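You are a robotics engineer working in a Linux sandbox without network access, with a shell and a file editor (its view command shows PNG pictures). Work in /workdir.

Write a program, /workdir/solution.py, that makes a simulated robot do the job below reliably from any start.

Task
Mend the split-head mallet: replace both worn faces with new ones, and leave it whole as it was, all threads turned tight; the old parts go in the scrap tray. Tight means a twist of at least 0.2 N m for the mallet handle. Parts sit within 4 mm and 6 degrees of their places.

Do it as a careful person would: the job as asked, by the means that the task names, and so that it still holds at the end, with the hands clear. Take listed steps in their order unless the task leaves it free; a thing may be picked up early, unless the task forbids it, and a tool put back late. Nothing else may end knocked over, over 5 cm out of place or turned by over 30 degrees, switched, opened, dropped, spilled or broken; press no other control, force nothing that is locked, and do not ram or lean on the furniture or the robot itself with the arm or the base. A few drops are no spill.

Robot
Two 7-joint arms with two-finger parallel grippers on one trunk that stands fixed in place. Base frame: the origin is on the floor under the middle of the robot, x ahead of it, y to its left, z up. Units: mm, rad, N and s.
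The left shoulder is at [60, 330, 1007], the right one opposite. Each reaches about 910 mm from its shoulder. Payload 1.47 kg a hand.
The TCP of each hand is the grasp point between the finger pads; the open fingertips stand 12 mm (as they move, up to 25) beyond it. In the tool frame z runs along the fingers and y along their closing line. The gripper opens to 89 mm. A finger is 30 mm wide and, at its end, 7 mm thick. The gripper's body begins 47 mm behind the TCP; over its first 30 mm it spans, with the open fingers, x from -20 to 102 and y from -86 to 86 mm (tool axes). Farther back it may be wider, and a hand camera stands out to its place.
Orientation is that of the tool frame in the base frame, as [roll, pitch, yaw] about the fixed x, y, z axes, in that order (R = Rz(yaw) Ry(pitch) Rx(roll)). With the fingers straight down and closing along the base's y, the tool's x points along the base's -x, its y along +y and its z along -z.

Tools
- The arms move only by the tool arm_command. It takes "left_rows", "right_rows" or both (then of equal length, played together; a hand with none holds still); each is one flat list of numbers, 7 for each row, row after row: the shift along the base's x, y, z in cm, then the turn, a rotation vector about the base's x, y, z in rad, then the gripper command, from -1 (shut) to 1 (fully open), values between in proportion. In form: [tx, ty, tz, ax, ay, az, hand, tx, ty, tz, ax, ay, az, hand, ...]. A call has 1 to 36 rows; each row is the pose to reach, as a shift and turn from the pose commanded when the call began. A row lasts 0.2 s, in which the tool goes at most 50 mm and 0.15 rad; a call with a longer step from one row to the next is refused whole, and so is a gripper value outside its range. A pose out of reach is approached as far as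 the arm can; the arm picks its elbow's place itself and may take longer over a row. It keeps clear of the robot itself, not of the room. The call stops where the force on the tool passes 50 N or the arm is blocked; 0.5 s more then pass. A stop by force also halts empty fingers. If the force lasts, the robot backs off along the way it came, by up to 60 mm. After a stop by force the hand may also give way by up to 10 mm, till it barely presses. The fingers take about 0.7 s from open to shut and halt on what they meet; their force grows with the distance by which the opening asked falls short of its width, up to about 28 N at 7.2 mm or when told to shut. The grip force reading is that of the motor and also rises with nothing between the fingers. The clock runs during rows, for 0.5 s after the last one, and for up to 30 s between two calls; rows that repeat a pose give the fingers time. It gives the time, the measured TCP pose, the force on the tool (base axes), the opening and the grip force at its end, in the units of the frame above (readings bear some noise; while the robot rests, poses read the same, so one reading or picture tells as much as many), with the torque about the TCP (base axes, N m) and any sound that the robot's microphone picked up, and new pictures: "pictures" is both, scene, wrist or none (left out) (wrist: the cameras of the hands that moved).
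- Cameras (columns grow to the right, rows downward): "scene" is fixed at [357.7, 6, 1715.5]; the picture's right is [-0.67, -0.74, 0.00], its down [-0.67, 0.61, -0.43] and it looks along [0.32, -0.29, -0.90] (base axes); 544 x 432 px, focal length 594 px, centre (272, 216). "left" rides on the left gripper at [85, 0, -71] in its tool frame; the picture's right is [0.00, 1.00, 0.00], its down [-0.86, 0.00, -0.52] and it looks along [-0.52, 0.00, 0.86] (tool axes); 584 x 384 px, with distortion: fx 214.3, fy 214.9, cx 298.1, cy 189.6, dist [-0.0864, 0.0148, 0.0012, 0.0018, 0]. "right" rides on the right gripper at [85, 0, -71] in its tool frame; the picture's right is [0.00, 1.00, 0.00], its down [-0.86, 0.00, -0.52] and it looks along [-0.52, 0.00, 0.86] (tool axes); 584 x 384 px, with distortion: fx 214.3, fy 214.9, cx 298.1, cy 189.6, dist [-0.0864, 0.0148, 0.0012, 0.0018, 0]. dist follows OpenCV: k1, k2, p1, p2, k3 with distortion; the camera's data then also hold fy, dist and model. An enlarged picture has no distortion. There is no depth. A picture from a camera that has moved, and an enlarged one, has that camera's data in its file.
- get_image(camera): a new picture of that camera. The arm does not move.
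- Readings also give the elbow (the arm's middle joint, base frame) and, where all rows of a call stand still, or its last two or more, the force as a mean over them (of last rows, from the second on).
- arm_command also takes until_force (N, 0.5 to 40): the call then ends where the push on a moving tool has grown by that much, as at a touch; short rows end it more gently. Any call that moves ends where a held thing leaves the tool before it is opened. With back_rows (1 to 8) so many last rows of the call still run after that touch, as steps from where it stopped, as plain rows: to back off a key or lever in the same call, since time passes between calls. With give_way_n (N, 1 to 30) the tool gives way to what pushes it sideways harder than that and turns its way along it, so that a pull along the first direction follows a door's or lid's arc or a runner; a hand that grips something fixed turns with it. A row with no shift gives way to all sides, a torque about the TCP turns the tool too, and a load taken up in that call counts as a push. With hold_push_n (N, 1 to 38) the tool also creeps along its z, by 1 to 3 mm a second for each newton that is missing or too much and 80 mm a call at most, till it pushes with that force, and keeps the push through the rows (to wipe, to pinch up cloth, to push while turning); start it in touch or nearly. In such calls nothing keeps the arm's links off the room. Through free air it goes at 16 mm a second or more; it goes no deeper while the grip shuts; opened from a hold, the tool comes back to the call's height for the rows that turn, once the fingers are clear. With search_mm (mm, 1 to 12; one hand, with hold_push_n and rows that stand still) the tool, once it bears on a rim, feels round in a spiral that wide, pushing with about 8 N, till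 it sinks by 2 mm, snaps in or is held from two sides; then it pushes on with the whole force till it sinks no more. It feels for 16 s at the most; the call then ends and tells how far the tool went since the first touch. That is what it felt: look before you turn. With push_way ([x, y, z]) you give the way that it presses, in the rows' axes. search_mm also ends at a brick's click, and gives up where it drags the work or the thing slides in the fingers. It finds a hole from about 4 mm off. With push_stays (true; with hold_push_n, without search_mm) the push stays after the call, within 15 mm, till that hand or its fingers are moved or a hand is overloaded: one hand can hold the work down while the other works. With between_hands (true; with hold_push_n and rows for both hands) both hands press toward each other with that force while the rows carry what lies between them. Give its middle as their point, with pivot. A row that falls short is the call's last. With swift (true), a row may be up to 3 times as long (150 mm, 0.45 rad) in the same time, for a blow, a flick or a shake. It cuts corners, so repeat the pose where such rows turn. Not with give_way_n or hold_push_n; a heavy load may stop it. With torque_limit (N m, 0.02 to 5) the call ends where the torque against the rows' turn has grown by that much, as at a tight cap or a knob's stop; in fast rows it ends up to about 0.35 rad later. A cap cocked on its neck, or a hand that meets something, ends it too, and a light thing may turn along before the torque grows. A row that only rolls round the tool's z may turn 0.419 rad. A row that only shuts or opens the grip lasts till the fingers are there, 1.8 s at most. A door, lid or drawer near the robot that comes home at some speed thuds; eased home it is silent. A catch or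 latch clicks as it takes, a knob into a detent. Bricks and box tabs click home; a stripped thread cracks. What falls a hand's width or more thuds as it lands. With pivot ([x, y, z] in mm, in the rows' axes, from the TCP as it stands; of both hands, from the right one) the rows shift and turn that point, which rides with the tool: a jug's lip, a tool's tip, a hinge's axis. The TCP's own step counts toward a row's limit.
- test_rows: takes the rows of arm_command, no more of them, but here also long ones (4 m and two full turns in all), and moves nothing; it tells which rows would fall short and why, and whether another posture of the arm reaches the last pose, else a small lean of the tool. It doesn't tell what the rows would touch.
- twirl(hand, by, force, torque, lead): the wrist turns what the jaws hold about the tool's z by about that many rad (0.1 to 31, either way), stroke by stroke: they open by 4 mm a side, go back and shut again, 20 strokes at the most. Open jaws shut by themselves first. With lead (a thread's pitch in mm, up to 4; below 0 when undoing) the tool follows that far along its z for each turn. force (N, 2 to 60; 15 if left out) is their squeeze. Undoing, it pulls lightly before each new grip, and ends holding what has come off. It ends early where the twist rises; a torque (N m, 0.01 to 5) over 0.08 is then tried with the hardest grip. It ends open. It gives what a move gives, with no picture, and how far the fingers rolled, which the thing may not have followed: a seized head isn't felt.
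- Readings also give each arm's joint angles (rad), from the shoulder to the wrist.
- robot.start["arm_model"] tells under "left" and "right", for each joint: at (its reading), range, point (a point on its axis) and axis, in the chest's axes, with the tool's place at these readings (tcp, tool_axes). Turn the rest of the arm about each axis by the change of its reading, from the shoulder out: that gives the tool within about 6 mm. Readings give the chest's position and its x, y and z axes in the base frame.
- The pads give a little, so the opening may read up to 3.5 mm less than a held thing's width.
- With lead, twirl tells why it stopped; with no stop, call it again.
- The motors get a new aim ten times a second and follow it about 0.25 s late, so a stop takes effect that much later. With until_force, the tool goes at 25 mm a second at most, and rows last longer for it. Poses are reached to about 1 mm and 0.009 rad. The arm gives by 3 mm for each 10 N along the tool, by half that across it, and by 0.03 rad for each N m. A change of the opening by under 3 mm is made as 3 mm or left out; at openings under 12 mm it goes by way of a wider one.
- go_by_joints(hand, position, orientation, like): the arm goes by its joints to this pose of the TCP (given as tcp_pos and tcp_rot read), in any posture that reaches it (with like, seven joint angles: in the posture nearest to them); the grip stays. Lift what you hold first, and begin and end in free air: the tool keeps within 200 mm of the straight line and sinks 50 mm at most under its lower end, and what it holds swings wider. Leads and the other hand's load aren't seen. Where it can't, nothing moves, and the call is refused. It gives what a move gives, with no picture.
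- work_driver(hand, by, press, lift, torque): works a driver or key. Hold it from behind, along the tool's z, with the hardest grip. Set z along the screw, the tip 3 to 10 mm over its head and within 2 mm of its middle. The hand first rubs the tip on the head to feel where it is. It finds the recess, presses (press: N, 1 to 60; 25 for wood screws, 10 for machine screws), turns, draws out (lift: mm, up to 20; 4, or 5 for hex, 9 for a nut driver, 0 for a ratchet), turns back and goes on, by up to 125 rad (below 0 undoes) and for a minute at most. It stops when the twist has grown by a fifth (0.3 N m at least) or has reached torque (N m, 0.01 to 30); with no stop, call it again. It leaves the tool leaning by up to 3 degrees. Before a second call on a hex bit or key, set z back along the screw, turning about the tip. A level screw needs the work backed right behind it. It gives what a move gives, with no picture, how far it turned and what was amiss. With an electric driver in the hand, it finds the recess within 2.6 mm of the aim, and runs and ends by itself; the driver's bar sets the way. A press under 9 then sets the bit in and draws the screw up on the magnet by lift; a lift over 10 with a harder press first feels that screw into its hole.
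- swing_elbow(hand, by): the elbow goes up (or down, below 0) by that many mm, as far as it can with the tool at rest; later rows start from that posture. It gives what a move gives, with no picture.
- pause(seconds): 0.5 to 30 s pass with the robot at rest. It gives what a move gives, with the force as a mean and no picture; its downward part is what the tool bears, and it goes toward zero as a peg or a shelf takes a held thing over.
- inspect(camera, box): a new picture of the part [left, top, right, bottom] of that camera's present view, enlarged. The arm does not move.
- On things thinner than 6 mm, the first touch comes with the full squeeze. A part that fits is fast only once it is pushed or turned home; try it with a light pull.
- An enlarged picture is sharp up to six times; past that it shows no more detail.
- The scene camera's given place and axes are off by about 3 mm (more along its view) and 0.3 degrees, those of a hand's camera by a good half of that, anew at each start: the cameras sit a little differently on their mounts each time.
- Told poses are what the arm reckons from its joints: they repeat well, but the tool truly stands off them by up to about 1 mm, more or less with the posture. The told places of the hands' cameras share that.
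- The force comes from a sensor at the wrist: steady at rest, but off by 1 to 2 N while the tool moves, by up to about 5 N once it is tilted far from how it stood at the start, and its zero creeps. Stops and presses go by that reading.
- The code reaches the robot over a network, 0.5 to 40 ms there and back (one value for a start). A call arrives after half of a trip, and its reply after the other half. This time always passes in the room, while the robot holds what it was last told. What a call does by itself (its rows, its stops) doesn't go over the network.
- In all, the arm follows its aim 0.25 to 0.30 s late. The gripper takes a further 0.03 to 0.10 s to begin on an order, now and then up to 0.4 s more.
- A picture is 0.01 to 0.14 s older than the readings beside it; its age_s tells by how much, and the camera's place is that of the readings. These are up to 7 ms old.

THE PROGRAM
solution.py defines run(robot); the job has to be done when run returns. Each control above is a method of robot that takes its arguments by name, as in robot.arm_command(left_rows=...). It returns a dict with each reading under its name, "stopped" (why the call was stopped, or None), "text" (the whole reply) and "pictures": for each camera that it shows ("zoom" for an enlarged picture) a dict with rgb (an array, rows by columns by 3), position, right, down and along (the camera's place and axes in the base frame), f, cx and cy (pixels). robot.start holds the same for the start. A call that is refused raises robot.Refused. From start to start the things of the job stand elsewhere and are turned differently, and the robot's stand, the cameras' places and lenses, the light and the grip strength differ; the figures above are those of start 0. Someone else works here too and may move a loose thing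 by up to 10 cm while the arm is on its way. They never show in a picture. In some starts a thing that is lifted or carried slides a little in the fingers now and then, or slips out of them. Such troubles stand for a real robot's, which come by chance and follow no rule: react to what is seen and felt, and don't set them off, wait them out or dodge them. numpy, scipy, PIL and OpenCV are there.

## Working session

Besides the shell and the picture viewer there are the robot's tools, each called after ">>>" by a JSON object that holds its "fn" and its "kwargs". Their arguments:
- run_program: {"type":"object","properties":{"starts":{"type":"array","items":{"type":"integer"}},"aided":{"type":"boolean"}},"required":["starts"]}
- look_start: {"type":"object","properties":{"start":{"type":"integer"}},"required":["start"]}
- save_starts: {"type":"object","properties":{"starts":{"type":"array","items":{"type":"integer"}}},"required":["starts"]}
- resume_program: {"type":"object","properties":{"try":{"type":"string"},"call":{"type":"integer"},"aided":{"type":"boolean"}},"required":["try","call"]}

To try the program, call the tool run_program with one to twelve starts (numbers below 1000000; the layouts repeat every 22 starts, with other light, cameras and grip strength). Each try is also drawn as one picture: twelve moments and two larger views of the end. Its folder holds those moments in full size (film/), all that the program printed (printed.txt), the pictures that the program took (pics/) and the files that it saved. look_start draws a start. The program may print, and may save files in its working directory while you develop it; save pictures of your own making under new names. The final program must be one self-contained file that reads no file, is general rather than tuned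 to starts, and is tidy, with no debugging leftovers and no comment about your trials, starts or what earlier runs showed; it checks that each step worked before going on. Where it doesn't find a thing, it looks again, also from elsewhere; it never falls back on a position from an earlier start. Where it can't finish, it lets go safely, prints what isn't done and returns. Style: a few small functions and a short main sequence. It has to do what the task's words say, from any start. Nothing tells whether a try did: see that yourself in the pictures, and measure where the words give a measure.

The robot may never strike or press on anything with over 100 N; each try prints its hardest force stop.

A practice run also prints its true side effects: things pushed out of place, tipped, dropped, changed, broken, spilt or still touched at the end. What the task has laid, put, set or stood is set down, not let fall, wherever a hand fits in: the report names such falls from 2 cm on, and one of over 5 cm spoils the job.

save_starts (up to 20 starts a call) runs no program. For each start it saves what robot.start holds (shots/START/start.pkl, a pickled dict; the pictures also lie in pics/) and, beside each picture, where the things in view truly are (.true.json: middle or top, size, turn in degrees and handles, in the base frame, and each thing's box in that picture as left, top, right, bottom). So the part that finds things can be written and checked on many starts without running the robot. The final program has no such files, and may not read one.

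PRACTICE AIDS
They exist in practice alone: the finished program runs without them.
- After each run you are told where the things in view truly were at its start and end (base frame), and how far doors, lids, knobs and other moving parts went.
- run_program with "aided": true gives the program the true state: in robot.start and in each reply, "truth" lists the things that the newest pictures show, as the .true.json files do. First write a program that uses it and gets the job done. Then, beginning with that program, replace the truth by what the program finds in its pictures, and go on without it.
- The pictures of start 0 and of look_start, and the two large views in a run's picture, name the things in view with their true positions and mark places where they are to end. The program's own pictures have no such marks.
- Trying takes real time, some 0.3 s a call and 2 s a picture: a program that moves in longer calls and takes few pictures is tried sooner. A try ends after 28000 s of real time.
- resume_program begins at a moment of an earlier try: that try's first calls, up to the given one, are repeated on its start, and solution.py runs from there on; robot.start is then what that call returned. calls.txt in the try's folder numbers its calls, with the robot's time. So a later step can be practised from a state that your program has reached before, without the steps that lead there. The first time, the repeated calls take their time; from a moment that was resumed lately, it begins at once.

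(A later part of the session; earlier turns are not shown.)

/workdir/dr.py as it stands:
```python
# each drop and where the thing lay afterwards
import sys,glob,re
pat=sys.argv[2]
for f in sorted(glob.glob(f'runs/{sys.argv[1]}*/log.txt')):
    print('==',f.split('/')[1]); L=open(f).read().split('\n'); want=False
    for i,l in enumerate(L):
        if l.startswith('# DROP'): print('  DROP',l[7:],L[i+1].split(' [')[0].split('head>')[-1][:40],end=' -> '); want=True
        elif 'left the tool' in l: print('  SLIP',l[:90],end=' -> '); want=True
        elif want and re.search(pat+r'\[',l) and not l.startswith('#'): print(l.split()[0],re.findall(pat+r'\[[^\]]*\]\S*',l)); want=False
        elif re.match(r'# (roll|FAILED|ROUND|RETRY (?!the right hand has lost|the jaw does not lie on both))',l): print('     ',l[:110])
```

>>> {"fn": "run_program", "kwargs": {"starts": [116,117,118,119,120,121,122,123], "aided": true}}

```text
start 116: the program ran to its end; ended at 706 s after 407 calls; force stops 0; side effects: sm handle is still touched; picture: runs/028_start116/film.png
truly, at the start (base frame, mm): new face middle [840.0, -441.0, 757.0], turned 21.0 degrees; new face middle [595.0, -314.0, 757.0], turned 12.0 degrees; mallet jaw middle [705.0, -130.0, 793.0], turned -90.0 degrees; mallet handle middle [705.0, -130.0, 917.0], turned -90.0 degrees; worn face middle [705.0, -95.0, 776.0], turned -177.0 degrees; worn face middle [705.0, -165.0, 776.0], turned -165.0 degrees; scrap top [620.0, 31.0, 744.0], turned 76.0 degrees; scrap tray middle [620.0, 31.0, 753.0], turned 76.0 degrees
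truly, at the end (base frame, mm): new face middle [704.0, -165.0, 776.0], turned 0.0 degrees; new face middle [704.0, -94.0, 776.0], turned 0.0 degrees; mallet jaw middle [704.0, -130.0, 793.0], turned -90.0 degrees; mallet handle middle [589.0, 307.0, 930.0], turned -16.0 degrees; worn face middle [612.0, 1.0, 763.0], turned -12.0 degrees; worn face middle [625.0, 44.0, 761.0], turned -104.0 degrees; scrap top [620.0, 31.0, 744.0], turned 76.0 degrees; nail set middle [684.0, 216.0, 756.0], turned -90.0 degrees; green curved claw hammer middle [690.0, 314.0, 751.0], turned -90.0 degrees; mallet crown middle [704.0, -130.0, 787.0], turned -90.0 degrees; yellow tack hammer middle [678.0, 448.0, 748.0], turned -90.0 degrees; hammer peg middle [622.0, 561.0, 782.0], turned -90.0 degrees; hammer peg middle [664.0, 561.0, 782.0], turned -90.0 degrees; mallet leaflet middle [826.0, -63.0, 890.0], turned -88.0 degrees; hammer peg middle [706.0, 561.0, 782.0], turned -90.0 degrees; scrap tray middle [620.0, 31.0, 753.0], turned 76.0 degrees
FAILED the jaw does not lie on both faces

start 117: the program ran to its end; ended at 530 s after 260 calls; force stops 0; side effects: sm handle is still touched; picture: runs/028_start117/film.png
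truly, at the start (base frame, mm): new face middle [732.0, -486.0, 757.0], turned 169.0 degrees; new face middle [580.0, -334.0, 757.0], turned 67.0 degrees; mallet jaw middle [705.0, -230.0, 793.0], turned -90.0 degrees; mallet handle middle [705.0, -230.0, 917.0], turned -90.0 degrees; worn face middle [705.0, -195.0, 776.0], turned -177.0 degrees; worn face middle [705.0, -265.0, 776.0], turned -165.0 degrees; scrap top [642.0, -47.0, 744.0], turned -64.0 degrees
truly, at the end (base frame, mm): new face middle [705.0, -265.0, 776.0], turned 178.0 degrees; new face middle [705.0, -194.0, 776.0], turned 180.0 degrees; mallet jaw middle [705.0, -230.0, 793.0], turned -90.0 degrees; mallet handle middle [591.0, 206.0, 930.0], turned -16.0 degrees; worn face middle [627.0, -52.0, 763.0], turned 125.0 degrees; worn face middle [661.0, -76.0, 763.0], turned 27.0 degrees; scrap top [642.0, -47.0, 744.0], turned -64.0 degrees; mallet crown middle [705.0, -230.0, 787.0], turned -90.0 degrees; mallet leaflet middle [839.0, -255.0, 890.0], turned -89.0 degrees; nail set middle [684.0, 116.0, 756.0], turned -90.0 degrees; green curved claw hammer middle [690.0, 214.0, 751.0], turned -90.0 degrees; scrap tray middle [642.0, -47.0, 753.0], turned -64.0 degrees; yellow tack hammer middle [678.0, 348.0, 748.0], turned -90.0 degrees; hammer peg middle [622.0, 461.0, 782.0], turned -90.0 degrees; hammer peg middle [664.0, 461.0, 782.0], turned -90.0 degrees; hammer peg middle [706.0, 461.0, 782.0], turned -90.0 degrees
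FAILED all done

start 118: the program ran to its end; ended at 463 s after 243 calls; force stops 0; side effects: sm handle is still touched; sm worn1 was dropped, not set down; picture: runs/028_start118/film.png
truly, at the start (base frame, mm): new face middle [819.0, -444.0, 757.0], turned 74.0 degrees; new face middle [635.0, -255.0, 757.0], turned 111.0 degrees; mallet jaw middle [705.0, -130.0, 793.0], turned -90.0 degrees; mallet handle middle [705.0, -130.0, 917.0], turned -90.0 degrees; worn face middle [705.0, -95.0, 776.0], turned -177.0 degrees; worn face middle [705.0, -165.0, 776.0], turned -165.0 degrees; scrap top [635.0, 68.0, 744.0], turned -110.0 degrees
truly, at the end (base frame, mm): new face middle [819.0, -444.0, 757.0], turned 74.0 degrees; new face middle [635.0, -255.0, 757.0], turned 111.0 degrees; mallet jaw middle [629.0, -130.0, 757.0], turned -88.0 degrees; mallet handle middle [589.0, 305.0, 933.0], turned -15.0 degrees; worn face middle [661.0, 84.0, 761.0], turned -158.0 degrees; worn face middle [662.0, -480.0, 759.0], turned 86.0 degrees; scrap top [635.0, 68.0, 744.0], turned -110.0 degrees; nail set middle [684.0, 216.0, 756.0], turned -90.0 degrees; green curved claw hammer middle [690.0, 314.0, 751.0], turned -90.0 degrees; mallet crown middle [706.0, -130.0, 787.0], turned -90.0 degrees; yellow tack hammer middle [678.0, 448.0, 748.0], turned -90.0 degrees; mallet leaflet middle [845.0, -160.0, 890.0], turned -90.0 degrees; hammer peg middle [622.0, 561.0, 782.0], turned -90.0 degrees; scrap tray middle [635.0, 68.0, 753.0], turned -110.0 degrees; hammer peg middle [664.0, 561.0, 782.0], turned -90.0 degrees; hammer peg middle [706.0, 561.0, 782.0], turned -90.0 degrees
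FAILED the right hand has not gripped its part

start 119: the program ran to its end; ended at 547 s after 293 calls; force stops 0; side effects: sm handle is still touched; picture: runs/028_start119/film.png
truly, at the start (base frame, mm): new face middle [725.0, -551.0, 757.0], turned -36.0 degrees; new face middle [675.0, -412.0, 757.0], turned -24.0 degrees; mallet jaw middle [705.0, -230.0, 793.0], turned -90.0 degrees; mallet handle middle [705.0, -230.0, 917.0], turned -90.0 degrees; worn face middle [705.0, -195.0, 776.0], turned -177.0 degrees; worn face middle [705.0, -265.0, 776.0], turned -165.0 degrees; scrap top [628.0, -18.0, 744.0], turned -116.0 degrees
truly, at the end (base frame, mm): new face middle [706.0, -265.0, 776.0], turned 1.0 degrees; new face middle [705.0, -195.0, 776.0], turned 0.0 degrees; mallet jaw middle [705.0, -230.0, 793.0], turned -90.0 degrees; mallet handle middle [590.0, 206.0, 931.0], turned -16.0 degrees; worn face middle [617.0, -46.0, 763.0], turned -24.0 degrees; worn face middle [640.0, -4.0, 761.0], turned -52.0 degrees; scrap top [628.0, -18.0, 744.0], turned -116.0 degrees; mallet crown middle [706.0, -230.0, 787.0], turned -90.0 degrees; mallet leaflet middle [846.0, -230.0, 890.0], turned -90.0 degrees; nail set middle [684.0, 116.0, 756.0], turned -90.0 degrees; green curved claw hammer middle [690.0, 214.0, 751.0], turned -90.0 degrees; yellow tack hammer middle [678.0, 348.0, 748.0], turned -90.0 degrees; scrap tray middle [628.0, -18.0, 753.0], turned -116.0 degrees; hammer peg middle [622.0, 461.0, 782.0], turned -90.0 degrees; hammer peg middle [664.0, 461.0, 782.0], turned -90.0 degrees; hammer peg middle [706.0, 461.0, 782.0], turned -90.0 degrees
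FAILED all done

start 120: the program ran to its end; ended at 607 s after 362 calls; force stops 5, the hardest at 55 N; side effects: sm worn2 on the floor; sm handle is still touched; sm worn2 was dropped, not set down; picture: runs/028_start120/film.png
truly, at the start (base frame, mm): new face middle [714.0, -282.0, 757.0], turned 149.0 degrees; new face middle [831.0, -386.0, 757.0], turned -103.0 degrees; mallet jaw middle [705.0, -130.0, 793.0], turned -90.0 degrees; mallet handle middle [705.0, -130.0, 917.0], turned -90.0 degrees; worn face middle [705.0, -95.0, 776.0], turned -177.0 degrees; worn face middle [705.0, -165.0, 776.0], turned -165.0 degrees; scrap top [670.0, 94.0, 744.0], turned -92.0 degrees
truly, at the end (base frame, mm): new face middle [714.0, -282.0, 757.0], turned 149.0 degrees; new face middle [831.0, -386.0, 757.0], turned -103.0 degrees; mallet jaw middle [630.0, -129.0, 757.0], turned -89.0 degrees; mallet handle middle [590.0, 309.0, 932.0], turned -15.0 degrees; worn face middle [675.0, 64.0, 763.0], turned 179.0 degrees; worn face middle [124.0, -457.0, 19.0], turned 142.0 degrees; scrap top [670.0, 94.0, 744.0], turned -92.0 degrees; mallet crown middle [705.0, -130.0, 787.0], turned -90.0 degrees; nail set middle [684.0, 216.0, 756.0], turned -90.0 degrees; scrap tray middle [670.0, 94.0, 753.0], turned -92.0 degrees; green curved claw hammer middle [690.0, 314.0, 751.0], turned -90.0 degrees; yellow tack hammer middle [678.0, 448.0, 748.0], turned -90.0 degrees; mallet leaflet middle [840.0, -120.0, 890.0], turned -88.0 degrees; hammer peg middle [622.0, 561.0, 782.0], turned -90.0 degrees; hammer peg middle [664.0, 561.0, 782.0], turned -90.0 degrees; hammer peg middle [706.0, 561.0, 782.0], turned -90.0 degrees
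FAILED the right hand has lost its part

start 121: the program ran to its end; ended at 503 s after 258 calls; force stops 0; side effects: sm handle is still touched; picture: runs/028_start121/film.png
truly, at the start (base frame, mm): new face middle [622.0, -314.0, 757.0], turned -37.0 degrees; new face middle [705.0, -342.0, 757.0], turned 0.0 degrees; mallet jaw middle [705.0, -180.0, 793.0], turned -90.0 degrees; mallet handle middle [705.0, -180.0, 917.0], turned -90.0 degrees; worn face middle [705.0, -145.0, 776.0], turned -177.0 degrees; worn face middle [705.0, -215.0, 776.0], turned -165.0 degrees; scrap top [697.0, -6.0, 744.0], turned -109.0 degrees; scrap tray middle [697.0, -6.0, 753.0], turned -109.0 degrees
truly, at the end (base frame, mm): new face middle [704.0, -144.0, 776.0], turned 0.0 degrees; new face middle [704.0, -215.0, 776.0], turned 1.0 degrees; mallet jaw middle [704.0, -180.0, 793.0], turned -90.0 degrees; mallet handle middle [592.0, 258.0, 931.0], turned -21.0 degrees; worn face middle [687.0, -36.0, 763.0], turned -18.0 degrees; worn face middle [705.0, 10.0, 763.0], turned -17.0 degrees; scrap top [697.0, -6.0, 744.0], turned -109.0 degrees; mallet crown middle [704.0, -180.0, 787.0], turned -90.0 degrees; mallet leaflet middle [833.0, -186.0, 890.0], turned -90.0 degrees; nail set middle [684.0, 166.0, 756.0], turned -90.0 degrees; green curved claw hammer middle [690.0, 264.0, 751.0], turned -90.0 degrees; scrap tray middle [697.0, -6.0, 753.0], turned -109.0 degrees; yellow tack hammer middle [678.0, 398.0, 748.0], turned -90.0 degrees; hammer peg middle [622.0, 511.0, 782.0], turned -90.0 degrees; hammer peg middle [664.0, 511.0, 782.0], turned -90.0 degrees; hammer peg middle [706.0, 511.0, 782.0], turned -90.0 degrees
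FAILED all done

start 122: the program ran to its end; ended at 484 s after 250 calls; force stops 0; side effects: sm handle is still touched; picture: runs/028_start122/film.png
truly, at the start (base frame, mm): new face middle [646.0, -293.0, 757.0], turned -85.0 degrees; new face middle [588.0, -392.0, 757.0], turned -125.0 degrees; mallet jaw middle [705.0, -130.0, 793.0], turned -90.0 degrees; mallet handle middle [705.0, -130.0, 917.0], turned -90.0 degrees; worn face middle [705.0, -95.0, 776.0], turned -177.0 degrees; worn face middle [705.0, -165.0, 776.0], turned -165.0 degrees; scrap top [696.0, 58.0, 744.0], turned -125.0 degrees
truly, at the end (base frame, mm): new face middle [706.0, -165.0, 776.0], turned 180.0 degrees; new face middle [706.0, -94.0, 776.0], turned 0.0 degrees; mallet jaw middle [706.0, -130.0, 793.0], turned -90.0 degrees; mallet handle middle [594.0, 307.0, 932.0], turned -15.0 degrees; worn face middle [703.0, 64.0, 761.0], turned -114.0 degrees; worn face middle [679.0, 31.0, 763.0], turned -35.0 degrees; scrap top [696.0, 58.0, 744.0], turned -125.0 degrees; mallet crown middle [706.0, -130.0, 787.0], turned -90.0 degrees; mallet leaflet middle [837.0, -173.0, 890.0], turned -90.0 degrees; nail set middle [684.0, 216.0, 756.0], turned -90.0 degrees; green curved claw hammer middle [690.0, 314.0, 751.0], turned -90.0 degrees; yellow tack hammer middle [678.0, 448.0, 748.0], turned -90.0 degrees; scrap tray middle [696.0, 58.0, 753.0], turned -125.0 degrees; hammer peg middle [622.0, 561.0, 782.0], turned -90.0 degrees; hammer peg middle [664.0, 561.0, 782.0], turned -90.0 degrees; hammer peg middle [706.0, 561.0, 782.0], turned -90.0 degrees
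FAILED all done

start 123: the program ran to its end; ended at 551 s after 271 calls; force stops 0; side effects: sm handle is still touched; picture: runs/028_start123/film.png
truly, at the start (base frame, mm): new face middle [623.0, -238.0, 757.0], turned 17.0 degrees; new face middle [671.0, -319.0, 757.0], turned 19.0 degrees; mallet jaw middle [705.0, -130.0, 793.0], turned -90.0 degrees; mallet handle middle [705.0, -130.0, 917.0], turned -90.0 degrees; worn face middle [705.0, -95.0, 776.0], turned -177.0 degrees; worn face middle [705.0, -165.0, 776.0], turned -165.0 degrees; scrap top [665.0, 19.0, 744.0], turned -75.0 degrees
truly, at the end (base frame, mm): new face middle [704.0, -95.0, 776.0], turned 1.0 degrees; new face middle [705.0, -166.0, 776.0], turned 1.0 degrees; mallet jaw middle [705.0, -130.0, 793.0], turned -89.0 degrees; mallet handle middle [591.0, 306.0, 928.0], turned -74.0 degrees; worn face middle [671.0, -11.0, 763.0], turned 16.0 degrees; worn face middle [662.0, 29.0, 768.0], turned -60.0 degrees; scrap top [665.0, 19.0, 744.0], turned -75.0 degrees; mallet crown middle [705.0, -130.0, 787.0], turned -89.0 degrees; nail set middle [684.0, 216.0, 756.0], turned -90.0 degrees; mallet leaflet middle [844.0, -91.0, 890.0], turned -90.0 degrees; green curved claw hammer middle [690.0, 314.0, 751.0], turned -90.0 degrees; scrap tray middle [665.0, 19.0, 753.0], turned -75.0 degrees; yellow tack hammer middle [678.0, 448.0, 748.0], turned -90.0 degrees; hammer peg middle [622.0, 561.0, 782.0], turned -90.0 degrees; hammer peg middle [664.0, 561.0, 782.0], turned -90.0 degrees; hammer peg middle [706.0, 561.0, 782.0], turned -90.0 degrees
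FAILED all done
```

```bash
cd /workdir; python dr.py 028 "face" | uniq | sed 's/scrap_faces>take_worn_face>//;s/renew_faces>take_new_face>//' | cut -c1-150 | head -70
```

```text
== 028_start116
  DROP 2 3 [ 657.81 -148.61  892.43] scrap_faces>set_down>travel>move>_gl -> 99 ['face[725, -43, 757]/-121/180']
  DROP 1 3 [ 583.47 -316.69  908.08] take_standing> -> 150 ['face[589, -316, 757]/12/0']
  DROP 0 1 [ 577.27 -319.32  954.62] ready>_bj>_gl -> 186 ['face[600, -337, 757]/13/0']
      # RETRY the new face is no longer where it was
      # FAILED the jaw does not lie on both faces
== 028_start117
  DROP 6 9 [ 705.1  -175.36  849.44] take_from_cro -> 80 ['face[705, -186, 775]/-32/83']
  DROP 3 9 [ 705.11 -175.35  820.46] take_from_cro -> 96 ['face[706, -186, 775]/-30/84']
  DROP 4 5 [657.68 -84.39 878.46] scrap_faces>set_down>travel>move>_gl -> 113 ['face[631, -58, 763]/130/90']
      # RETRY the right arm did not get to [646. -62. 800.] 
      # FAILED all done
== 028_start118
  DROP 4 5 [642.82  25.96 879.73] scrap_faces>set_down>travel>move>_gl -> 81 ['face[661, 84, 761]/-158/0']
  DROP 5 9 [ 705.49 -185.71  841.1 ] take_from_cro -> 97 ['face[662, -480, 759]/86/90']
      # RETRY the right hand has not gripped its part
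      # FAILED the right hand has not gripped its part
== 028_start119
  DROP 5 9 [ 705.82 -175.61  840.83] take_from_cro -> 81 ['face[701, -115, 759]/5/90']
  DROP 1 21 [ 635.99 -230.83  899.39] scrap_faces>set_down>travel>swing>_gl -> 99 ['face[637, -129, 757]/-102/0']
  SLIP 168 374s r renew_head>renew_head>take_standing>move>_gl [664.4,  -> 173 ['face[676, -416, 757]/-29/0']
  DROP 2 4 [ 667.3  -525.37  920.11] take_standing> -> 231 ['face[669, -537, 757]/-32/0']
      # FAILED all done
== 028_start120
  DROP 8 9 [705.14 -73.29 869.94] take_from_cro -> 81 ['face[715, -23, 759]/175/90', 'face[705, -166, 776]/1/90']
  DROP 2 3 [ 658.56 -146.67  892.77] scrap_faces>set_down>travel>move>_gl -> 98 ['face[124, -457, 19]/142/90']
      # RETRY the right hand has not gripped its part
      # RETRY the right arm did not get to [577. -88. 879.] stopped in row 5 (right hand): the force on the tool pas
      # FAILED the right hand has lost its part
== 028_start121
  DROP 1 4 [ 671.5 -343.6  901.9] take_standing> -> 161 ['face[675, -335, 757]/0/0']
  DROP 0 3 [ 663.   -337.05  884.42] take_standing> -> 188 ['face[678, -334, 757]/1/0']
      # FAILED all done
== 028_start122
  DROP 6 9 [706.87 -75.86 850.21] take_from_cro -> 80 ['face[708, -47, 762]/-82/21']
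      # FAILED all done
== 028_start123
  DROP 1 6 [666.8    3.69 868.04] scrap_faces>set_down>move>_gl -> 83 ['face[670, 3, 763]/15/90']
  DROP 0 1 [ 608.77 -323.06  956.58] ready>_bj>_gl -> 174 ['face[625, -293, 757]/28/0']
      # FAILED all done
```

```bash
cd /workdir && wc -l src/*.py && cat b.sh && cat src/core.py
```

```text
  189 src/core.py
  112 src/core_old.py
  155 src/data.py
   40 src/dev.py
   27 src/drop.py
   11 src/exp1.py
    6 src/exp2.py
  488 src/steps.py
  215 src/vision.py
   11 src/x1.py
   56 src/x2.py
   33 src/x3.py
    8 src/x4.py
    5 src/x5.py
 1356 total
cd /workdir && cat src/core.py src/vision.py src/steps.py src/dev.py > solution.py && python -m pyflakes solution.py 2>/dev/null; python -c "import ast;ast.parse(open('solution.py').read())"; wc -l solution.py
"""Mend the split-head mallet: handle off, jaw off, worn faces out, new faces in, jaw on, handle on.

The right hand does the work and the looking; the left hand holds the handle meanwhile.
Lengths are in mm and angles in degrees, except for joint angles and the robot's own calls.
"""
from collections import namedtuple

import cv2
import numpy as np
from scipy.optimize import least_squares
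from scipy.spatial.transform import Rotation

UP = np.array([0.0, 0.0, 1.0])
SHOULDER = np.array([60.0, -330.0, 1007.0])
WORKSPACE = np.array([690.0, -220.0, 740.0])
WRIST_DOWN = [0, 0.1, 0, 2.0, 0, 0.7, 0]
WRIST_OVER = [0.6, 0.6, -0.8, 2.2, 2.5, 0.6, -2.2]
WRIST_UNDER = [0, 0.5, 0, 2.2, 0, -0.8, 0]

# The mallet in its holder: x across the head, y along it, z up from the bench.
SCREWS = np.array([(x, y, 13.2) for x in (-34.22, 34.22) for y in (-52.14, 52.14)])
AXIS, BOSS_TOP, THREAD_START, STUD_TOP, HANDLE_GRIP = 36.0, 69.0, 76.0, 82.0, 243.0
FACE_LENGTH, FACE_END, PITCH, FERRULE = 34.0, 52.0, 1.75, 34.7
FACE_WIDTH, JAW_LENGTH, JAW_WIDTH, BOSS_WIDTH, KNOB_WIDTH, SHAFT_WIDTH = 37.5, 76.0, 41.0, 28.0, 27.0, 24.0
PARK, HOVER = -76.0, 140.0

# Stud, crown, plate and the cradle's posts as boxes: x, y, half length, half width, top.
FIXTURES = [(0, 0, 6, 6, STUD_TOP), (0, 0, 43, 45, 37), (0, 0, 42, 60, 12), (-123, 49, 23, 6, 37), (-123, -49, 23, 6, 37)]

# Colours are logarithms, less those of the bench: lightness, red over green, green over blue.
TINT = np.array([(1 / 3, 1 / 3, 1 / 3), (1, -1, 0), (0, 1, -1)]).T
Kind = namedtuple("Kind", "name colour size", defaults=[None])
JAW = Kind("jaw", lambda light, red, yellow: (red < -0.21) & (yellow < -0.25), (42, 76))
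TRAY = Kind("scrap tray", lambda light, red, yellow: red > 0.17, (99, 130))
NEW = Kind("new face", lambda light, red, yellow: yellow - red + light / 4 > 0.11)
WORN = Kind("worn face", lambda light, red, yellow: np.clip(
    np.minimum(2.2 - abs(yellow + 0.13) / 0.05, 2.3 - abs(red + 0.015) / 0.03), 0, 1))
WOOD = Kind("bench", lambda light, red, yellow: np.hypot(red, yellow) < 0.06)
SEATED = Kind("seated face", lambda light, red, yellow: yellow - red > 0.015)
WALL = Kind("wall", lambda light, red, yellow: yellow < -0.12)
BRIGHT = Kind("bright part", lambda light, red, yellow: light)
HOLE = Kind("hole", lambda light, red, yellow: -light)
STUD = Kind("stud", lambda light, red, yellow: light + (2 * red + yellow) / 3)
BRASS = Kind("ferrule", lambda light, red, yellow: light / 2 + (5 * red + 7 * yellow) / 6)


class Failed(Exception):
    """A step did not work."""


def vec(*values):
    return np.array(values, float)


def turn(axis, degrees):
    return Rotation.from_rotvec(np.radians(degrees) * np.asarray(axis, float)).as_matrix()


def heading(azimuth):
    return turn(UP, azimuth)[:, 0]


def azimuth_of(v):
    return np.degrees(np.arctan2(v[1], v[0]))


def level(v):
    return v * (1, 1, 0)


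def aim(azimuth, tilt=0.0):
    """Fingers down with the camera towards azimuth, then tilted up that way."""
    return turn(UP, azimuth) @ turn((0, 1, 0), -tilt) @ np.diag([1.0, -1.0, -1.0])


def reach(opening):
    """How far the fingertips stand beyond the TCP at this opening."""
    return np.sqrt(55.0 ** 2 - (opening / 2 - 9.0) ** 2) - 30.0


def hull(pos, rot, opening):
    """Points on the outside of the hand in this pose."""
    half = opening / 2
    layers = ((reach(opening), -15, 15, half + 7), (0, -15, 15, half + 15), (-25, -15, 15, half + 30),
              (-47, -20, 20, half + 40), (-62, -30, 102, 30), (-77, -30, 30, 64), (-120, -40, 40, 50))
    return pos + np.array([(x, y, z) for z, *xs, side in layers for x in xs for y in np.linspace(-side, side, 9)]) @ rot.T


def end_grip(end, out, side, slant, past=4.0):
    """The pose that holds a face by its outer 12 mm, coming from side at slant to its axis."""
    s, c = np.sin(np.radians(slant)), np.cos(np.radians(slant))
    z, x = -c * out - s * side, s * out - c * side
    return end - 12 * out - past * side - reach(FACE_WIDTH) * z + 15 * x, np.column_stack([x, np.cross(z, x), z])


class Arm:
    """One arm, moved to absolute poses; each reply is checked for a lost load."""

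    def __init__(self, robot, hand):
        self.robot, self.hand, self.grip, self.load = robot, hand, 1.0, None
        self.read(robot.start)

    def read(self, reply, goal=None):
        self.stopped = reply["stopped"] or ""
        self.pos = vec(*reply[self.hand + "_tcp_pos"])
        self.rot = Rotation.from_euler("xyz", reply[self.hand + "_tcp_rot"]).as_matrix()
        self.opening = reply[self.hand + "_opening"]
        self.force = vec(*reply[self.hand + "_wrist_force"])
        self.roll = reply[self.hand + "_joint angles"][6]
        self.goal, self.goal_rot = goal if goal and not self.stopped and self.near(*goal) else (self.pos, self.rot)
        if self.load and self.opening < self.load:
            self.load = None
            raise Failed(f"the {self.hand} hand has lost its part")

    def near(self, pos, rot):
        return np.linalg.norm(self.pos - pos) < 4 and Rotation.from_matrix(self.rot @ rot.T).magnitude() < 0.04

    def rest(self):
        self.read(self.robot.pause(seconds=0.5), (self.goal, self.goal_rot))

    def glide(self, shift, spin=(0, 0, 0), step=35.0, **options):
        """Shift the tool and spin it by a rotation vector, in even rows."""
        shift, spin = vec(*shift), vec(*spin)
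        count = int(min(36, 1 + max(np.linalg.norm(shift) / step, np.linalg.norm(spin) / 0.13)))
        rows = [float(v) for k in np.arange(1, count + 1) / count
                for v in (*(k * shift / 10), *(k * spin), self.grip)]
        reply = self.robot.arm_command(**{self.hand + "_rows": rows}, **options)
        self.read(reply, (self.goal + shift, Rotation.from_rotvec(spin).as_matrix() @ self.goal_rot))

    def move(self, pos=None, rot=None, step=35.0):
        pos = self.goal if pos is None else pos
        rot = self.goal_rot if rot is None else rot
        for _ in range(2):
            self.glide(pos - self.goal, Rotation.from_matrix(rot @ self.goal_rot.T).as_rotvec(), step)
            if self.near(pos, rot):
                return
            if self.stopped:
                break
        raise Failed(f"the {self.hand} arm did not get to {pos.round()} {self.stopped}")

    def by_joints(self, pos, rot, like):
        angles = Rotation.from_matrix(rot).as_euler("xyz").tolist()
        try:
            self.read(self.robot.go_by_joints(hand=self.hand, position=pos.tolist(), orientation=angles, like=like))
        except self.robot.Refused as refusal:
            raise Failed(f"the {self.hand} arm cannot get to {pos.round()}: {refusal}")
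        if not self.near(pos, rot):
            self.move(pos, rot)

    def way_round(self, azimuth):
        """The turn about the vertical (rad) to this azimuth that the wrist has room for."""
        angle = np.radians((azimuth - azimuth_of(self.goal_rot[:, 0]) + 180) % 360 - 180)
        return min(angle + vec(-2, 0, 2) * np.pi, key=lambda a: abs(self.roll - a))

    def swing(self, azimuth):
        angle = self.way_round(azimuth)
        parts = 1 + int(abs(angle) / 4.5)
        for _ in range(parts):
            self.glide((0, 0, 0), UP * angle / parts)

    def touch(self, shift, force, step):
        """Creep along shift; tell whether something stops the tool, twice at the same place."""
        end, last = self.goal + shift, None
        for _ in range(6):
            self.glide(end - self.goal, step=step, until_force=force)
            if not self.stopped or last is not None and np.linalg.norm(self.pos - last) < 0.8:
                break
            last = self.pos
        return bool(self.stopped)

    def open(self, opening):
        self.grip, self.load = opening / 44.5 - 1, None
        self.glide((0, 0, 0))

    def grasp(self, width, slack=4):
        self.grip, self.load = -1.0, None
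        self.glide((0, 0, 0))
        if abs(self.opening - width) > slack:
            self.open(min(self.opening + 12, 89))
            raise Failed(f"the {self.hand} hand has not gripped its part")
        self.load = width - slack - 1

    def twirl(self, **options):
        """Twirl what is between the fingers; tell how far they rolled (rad)."""
        self.load = None
        reply = self.robot.twirl(hand=self.hand, force=30, **options)
        self.read(reply)
        self.grip = -1.0 if "held" in self.stopped else self.opening / 44.5 - 1
        return abs(reply["fingers rolled"])
```

```bash
cd /workdir && cat src/vision.py
```

```text
def plane(centre, half, azimuth, scale):
    """The points of a level rectangle, scale to the mm."""
    x, y = np.meshgrid(*[np.arange(-round(h * scale), round(h * scale) + 1) / scale for h in half])
    return centre + np.dstack([x, y, 0 * x]) @ turn(UP, azimuth).T


class View:
    """A picture and its camera, corrected by the error (shift, turn) of the camera's mount."""

    def __init__(self, picture, error=np.zeros(6), wood=np.zeros(3)):
        self.picture, self.wood = picture, wood
        told = np.array([picture[key] for key in ("right", "down", "along")])
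        self.origin = picture["position"] + error[:3] @ told
        self.axes = Rotation.from_rotvec(error[3:6]).as_matrix().T @ told

    def project(self, points):
        lens = self.picture
        x, y, depth = np.moveaxis((points - self.origin) @ self.axes.T, -1, 0)
        x, y = np.array([x, y]) / np.maximum(depth, 1.0)
        k1, k2, p1, p2, k3 = lens.get("dist", np.zeros(5))
        r2 = x * x + y * y
        gain = 1 + r2 * (k1 + r2 * (k2 + r2 * k3)) + 2 * (p1 * y + p2 * x)
        return np.stack([lens["f"] * (x * gain + p2 * r2) + lens["cx"],
                         lens.get("fy", lens["f"]) * (y * gain + p1 * r2) + lens["cy"]], -1)

    def shows(self, point):
        pixel, size = self.project(point), vec(*self.picture["rgb"].shape[1::-1])
        return np.all(abs(pixel - size / 2) < size / 2 - 18)

    def tints(self, centre, half, azimuth=0, scale=1):
        """The colours of a level rectangle round centre, at scale pixels to the mm."""
        grid = plane(centre, half, azimuth, scale)
        shrink = self.picture["f"] / np.linalg.norm(self.origin - centre) / scale
        rgb = cv2.GaussianBlur(np.float32(self.picture["rgb"]), (0, 0), 0.45 * shrink)
        pixels = np.float32(np.clip(self.project(grid), -9, 999))
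        flat = cv2.remap(rgb, pixels, None, cv2.INTER_LINEAR, borderMode=cv2.BORDER_REPLICATE)
        return np.moveaxis(cv2.GaussianBlur(np.log(flat + 4), (0, 0), 1) @ TINT - self.wood, -1, 0)

    def mask(self, kind, centre, half, azimuth=0, scale=1):
        """How much each spot of a level rectangle has the colour of this kind of thing."""
        light, red, yellow = self.tints(centre, half, azimuth, scale)
        wooden = WOOD.colour(light, red, yellow)
        return np.float32(kind.colour(light - (np.median(light[wooden]) if wooden.any() else 0), red, yellow))

    def share(self, kind, centre, half, azimuth=0):
        return self.mask(kind, centre, half, azimuth).mean()

    def distance(self, kind, start, azimuth, half_width):
        """How far from start a strip towards azimuth first has this kind's colour."""
        strip = self.mask(kind, start + 250 * heading(azimuth), (250, half_width), azimuth)
        return np.argmax(np.r_[strip.mean(axis=0) > 0.7, True])

    def patches(self, kind, centre, half):
        """Middle and azimuth of each patch on the bench with this kind's colour and size."""
        mask, wooden = (self.mask(k, centre, (half, half)) for k in (kind, WOOD))
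        mask = cv2.morphologyEx(np.uint8(mask), cv2.MORPH_OPEN, np.ones((3, 3)))
        found = []
        for contour in cv2.findContours(mask, cv2.RETR_EXTERNAL, cv2.CHAIN_APPROX_SIMPLE)[0]:
            (x, y), sides, angle = cv2.minAreaRect(contour)
            around = cv2.getRectSubPix(wooden, (int(max(sides)) + 70,) * 2, (x, y))
            if np.abs(np.sort(sides) - kind.size).max() < 13 and around.mean() > 0.15:
                found.append((centre + (x - half, y - half, 0), angle + 90 * (sides[1] > sides[0])))
        return sorted(found, key=lambda patch: np.linalg.norm(patch[0] - centre))

    def blobs(self, kind, centre, half, least):
        """Middles of face-sized blobs of this kind's colour, the clearest first."""
        r = np.hypot(*np.mgrid[-26:27, -26:27])
        core, rim = r < 17, abs(r - 23) < 3
        score = cv2.filter2D(self.mask(kind, centre, half), -1, core / core.sum() - 0.7 * rim / rim.sum())
        while score.max() > least:
            x, y = cv2.minMaxLoc(score)[3]
            cv2.circle(score, (x, y), 32, 0, -1)
            yield centre + (x - half[0], y - half[1], 0)

    def outline(self, kind, guess, radius, search, facing=None, square=None, scale=5):
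        """Middle and score (up to 1) of a level disc that has more of this kind's colour than its surround.

        With square, it is a square turned to that azimuth; with facing, only that side counts.
        """
        area = guess, [search + radius + 3] * 2, square or 0, scale
        grid = plane(*area)
        gy, gx = np.gradient(cv2.GaussianBlur(self.mask(kind, *area), (0, 0), 1.1) * scale)
        steep, size = np.hypot(gx, gy) + 0.05, round(radius * scale) + 6
        r = np.linalg.norm(np.mgrid[-size:size + 1, -size:size + 1], 2 if square is None else 12, axis=0)
        ny, nx = np.gradient(r)
        ring = np.exp(-0.5 * (r - radius * scale) ** 2)
        if facing is not None:
            ring *= nx * facing[0] + ny * facing[1] > 0.25
        score = -(cv2.filter2D(gx / steep, -1, ring * nx) + cv2.filter2D(gy / steep, -1, ring * ny)) / ring.sum()
        score[np.linalg.norm(grid - guess, axis=2) > search] = 0
        near = np.linalg.norm(grid - grid.reshape(-1, 3)[score.argmax()], axis=2) < 1.5
        weight = near * (np.maximum(score - 0.93 * score.max(), 0) + 1e-9)
        return np.tensordot(weight, grid, 2) / weight.sum(), score.max()

    def face(self, kind, guess):
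        """Middle, score and azimuth of the axis (None if it stands) of a face seen from above."""
        fits = [(*self.outline(kind, guess, 18.8 if a is not None else 20.2, 16, square=a, scale=2), a)
                for a in (None, *range(0, 90, 5))]
        middle, score, azimuth = max(fits, key=lambda fit: fit[1])
        if azimuth is not None:
            across, along = np.std(np.gradient(self.tints(middle, (13, 13), azimuth)[0]), axis=(1, 2))
            azimuth += 90 * (along > across)
        return middle, score, azimuth


class Site:
    """What the arm's camera has learnt: the bench's colour, the places of things and its own error."""

    def __init__(self, arm):
        self.arm, self.wood, self.tray, self.parked = arm, np.zeros(3), None, False
        self.camera = View(arm.robot.start["pictures"][arm.hand])
        self.camera.origin = (self.camera.origin - arm.pos) @ arm.rot
        self.camera.axes = self.camera.axes @ arm.rot
        self.assume(WORKSPACE, 0)

    def assume(self, origin, azimuth):
        self.sightings, self.error, self.origin, self.azimuth = [], np.zeros(6), origin, azimuth

    def at(self, *offset):
        return self.origin + turn(UP, self.azimuth) @ offset

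    def local(self, points):
        return (points - self.origin) @ turn(UP, self.azimuth)

    def above(self, point, height=HOVER):
        return level(point) + (self.origin[2] + height) * UP

    def aim(self, azimuth, tilt=0.0):
        return aim(self.azimuth + azimuth, tilt)

    def look(self, centre=None, radius=None):
        """A picture from where the hand is; with a centre, enlarged round it."""
        arm = self.arm
        arm.rest()
        if centre is None:
            return View(arm.robot.get_image(camera=arm.hand)["pictures"][arm.hand], self.error, self.wood)
        cross = centre + radius * np.array([(0, 0, 0), (1, 0, 0), (0, 1, 0), (-1, 0, 0), (0, -1, 0)])
        pixels = self.camera.project((cross - arm.pos) @ arm.rot)
        size = vec(*self.camera.picture["rgb"].shape[1::-1])
        half = size * np.clip(np.abs(pixels - pixels[0]).max() / size[1], 1 / 12, 0.49)
        middle = np.clip(pixels[0], half, size - half)
        box = [int(v) for v in (*(middle - half), *(middle + half))]
        return View(arm.robot.inspect(camera=arm.hand, box=box)["pictures"]["zoom"], self.error, self.wood)

    def travel(self, pos, rot):
        """Go to a pose above the work; a wide turn of the hand is made where the arm has room."""
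        arm, azimuth = self.arm, azimuth_of(rot[:, 0])
        if abs(arm.way_round(azimuth)) > 2:
            arm.move(self.at(-70, 0, 160), aim(azimuth_of(arm.rot[:, 0])))
            arm.swing(azimuth)
        arm.move(pos, rot)

    def look_down(self, spot, radius):
        """An enlarged picture from as nearly above a spot as the arm has room for."""
        x, y, _ = self.local(spot)
        rot = aim(azimuth_of(spot - SHOULDER), 15)
        self.travel(self.at(min(x, 50), np.clip(y, self.wall + 150, 240), 235) - rot @ self.camera.origin, rot)
        return self.look(spot, radius)

    def lookout(self, y):
        """A wide picture of the bench."""
        self.travel(self.at(-115, y, 270), self.aim(0, 25))
        return self.look()

    def survey(self):
        """Measure where the side wall is, and the edge and foot of the leaning leaflet."""
        view = self.lookout(-150)
        self.wall = -100 - view.distance(WALL, self.at(-40, -100, 0), self.azimuth - 90, 80)
        self.edge = self.wall + 25 + view.distance(WALL, self.at(112, self.wall + 25, 30), self.azimuth + 90, 6)
        self.foot = 60 + view.distance(WALL, self.at(60, self.edge + 15, 0), self.azimuth, 8)

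    def room(self, points, others=None):
        """How far points stay from the wall and the leaflet; with other faces, from all things too."""
        x, y, z = self.local(points).T
        gaps = [y - self.wall, np.maximum(self.foot + 0.3 * z - x, self.edge - y)]
        if others is not None:
            boxes = [(*self.local(other)[:2], 18, 18, 36) for other in others]
            if self.tray is not None:
                boxes.append((*self.local(self.tray)[:2], 55, 55, 26))
            for bx, by, length, width, top in boxes + FIXTURES:
                gaps.append(np.max([abs(x - bx) - length, abs(y - by) - width, z - top], axis=0))
        return np.min(gaps)

    def grip_room(self, pos, rot, opening, others=()):
        """The least room that a grip from above leaves: round the hand, at the wall, in reach and in the wrist."""
        wrist, slew = pos - 250 * rot[:, 2], rot[:, 0] @ heading(azimuth_of(pos - SHOULDER))
        return min(self.room(hull(pos, rot, opening), others), self.local(wrist)[1] - self.wall - 135,
                   715 - np.linalg.norm(wrist - SHOULDER), 200 * (slew + 0.7))

    def sight(self, view, search=4):
        """Refit to the holder's screws in this view; give how far off they still seem in it."""
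        seen = []
        for screw in SCREWS:
            spot, score = view.outline(BRIGHT, self.at(*screw), 3.5, search)
            if score > 0.62 and view.shows(spot):
                seen.append((view.picture, screw, view.axes @ (spot - view.origin)))
        self.sightings += seen
        prior = np.r_[np.zeros(6), self.origin, self.azimuth]
        spread = np.r_[[1.8] * 3, [0.0025] * 3, 10, 10, 10, 5]

        def misses(fit, sightings):
            for picture, screw, ray in sightings:
                camera, spot = View(picture, fit), fit[6:9] + turn(UP, fit[9]) @ screw
                ray = ray @ camera.axes
                yield camera.origin + ray * (spot[2] - camera.origin[2]) / ray[2] - spot

        def cost(x):
            return np.r_[np.ravel(list(misses(prior + x * spread, self.sightings))) / 0.3, x]

        fit = prior + spread * least_squares(cost, np.zeros(10), loss="soft_l1", f_scale=2, max_nfev=30).x
        self.error, self.origin, self.azimuth = fit[:6], fit[6:9], fit[9]
        view.__init__(view.picture, self.error, self.wood)
        return np.mean(list(misses(fit, seen)) or [np.zeros(3)], axis=0)
```

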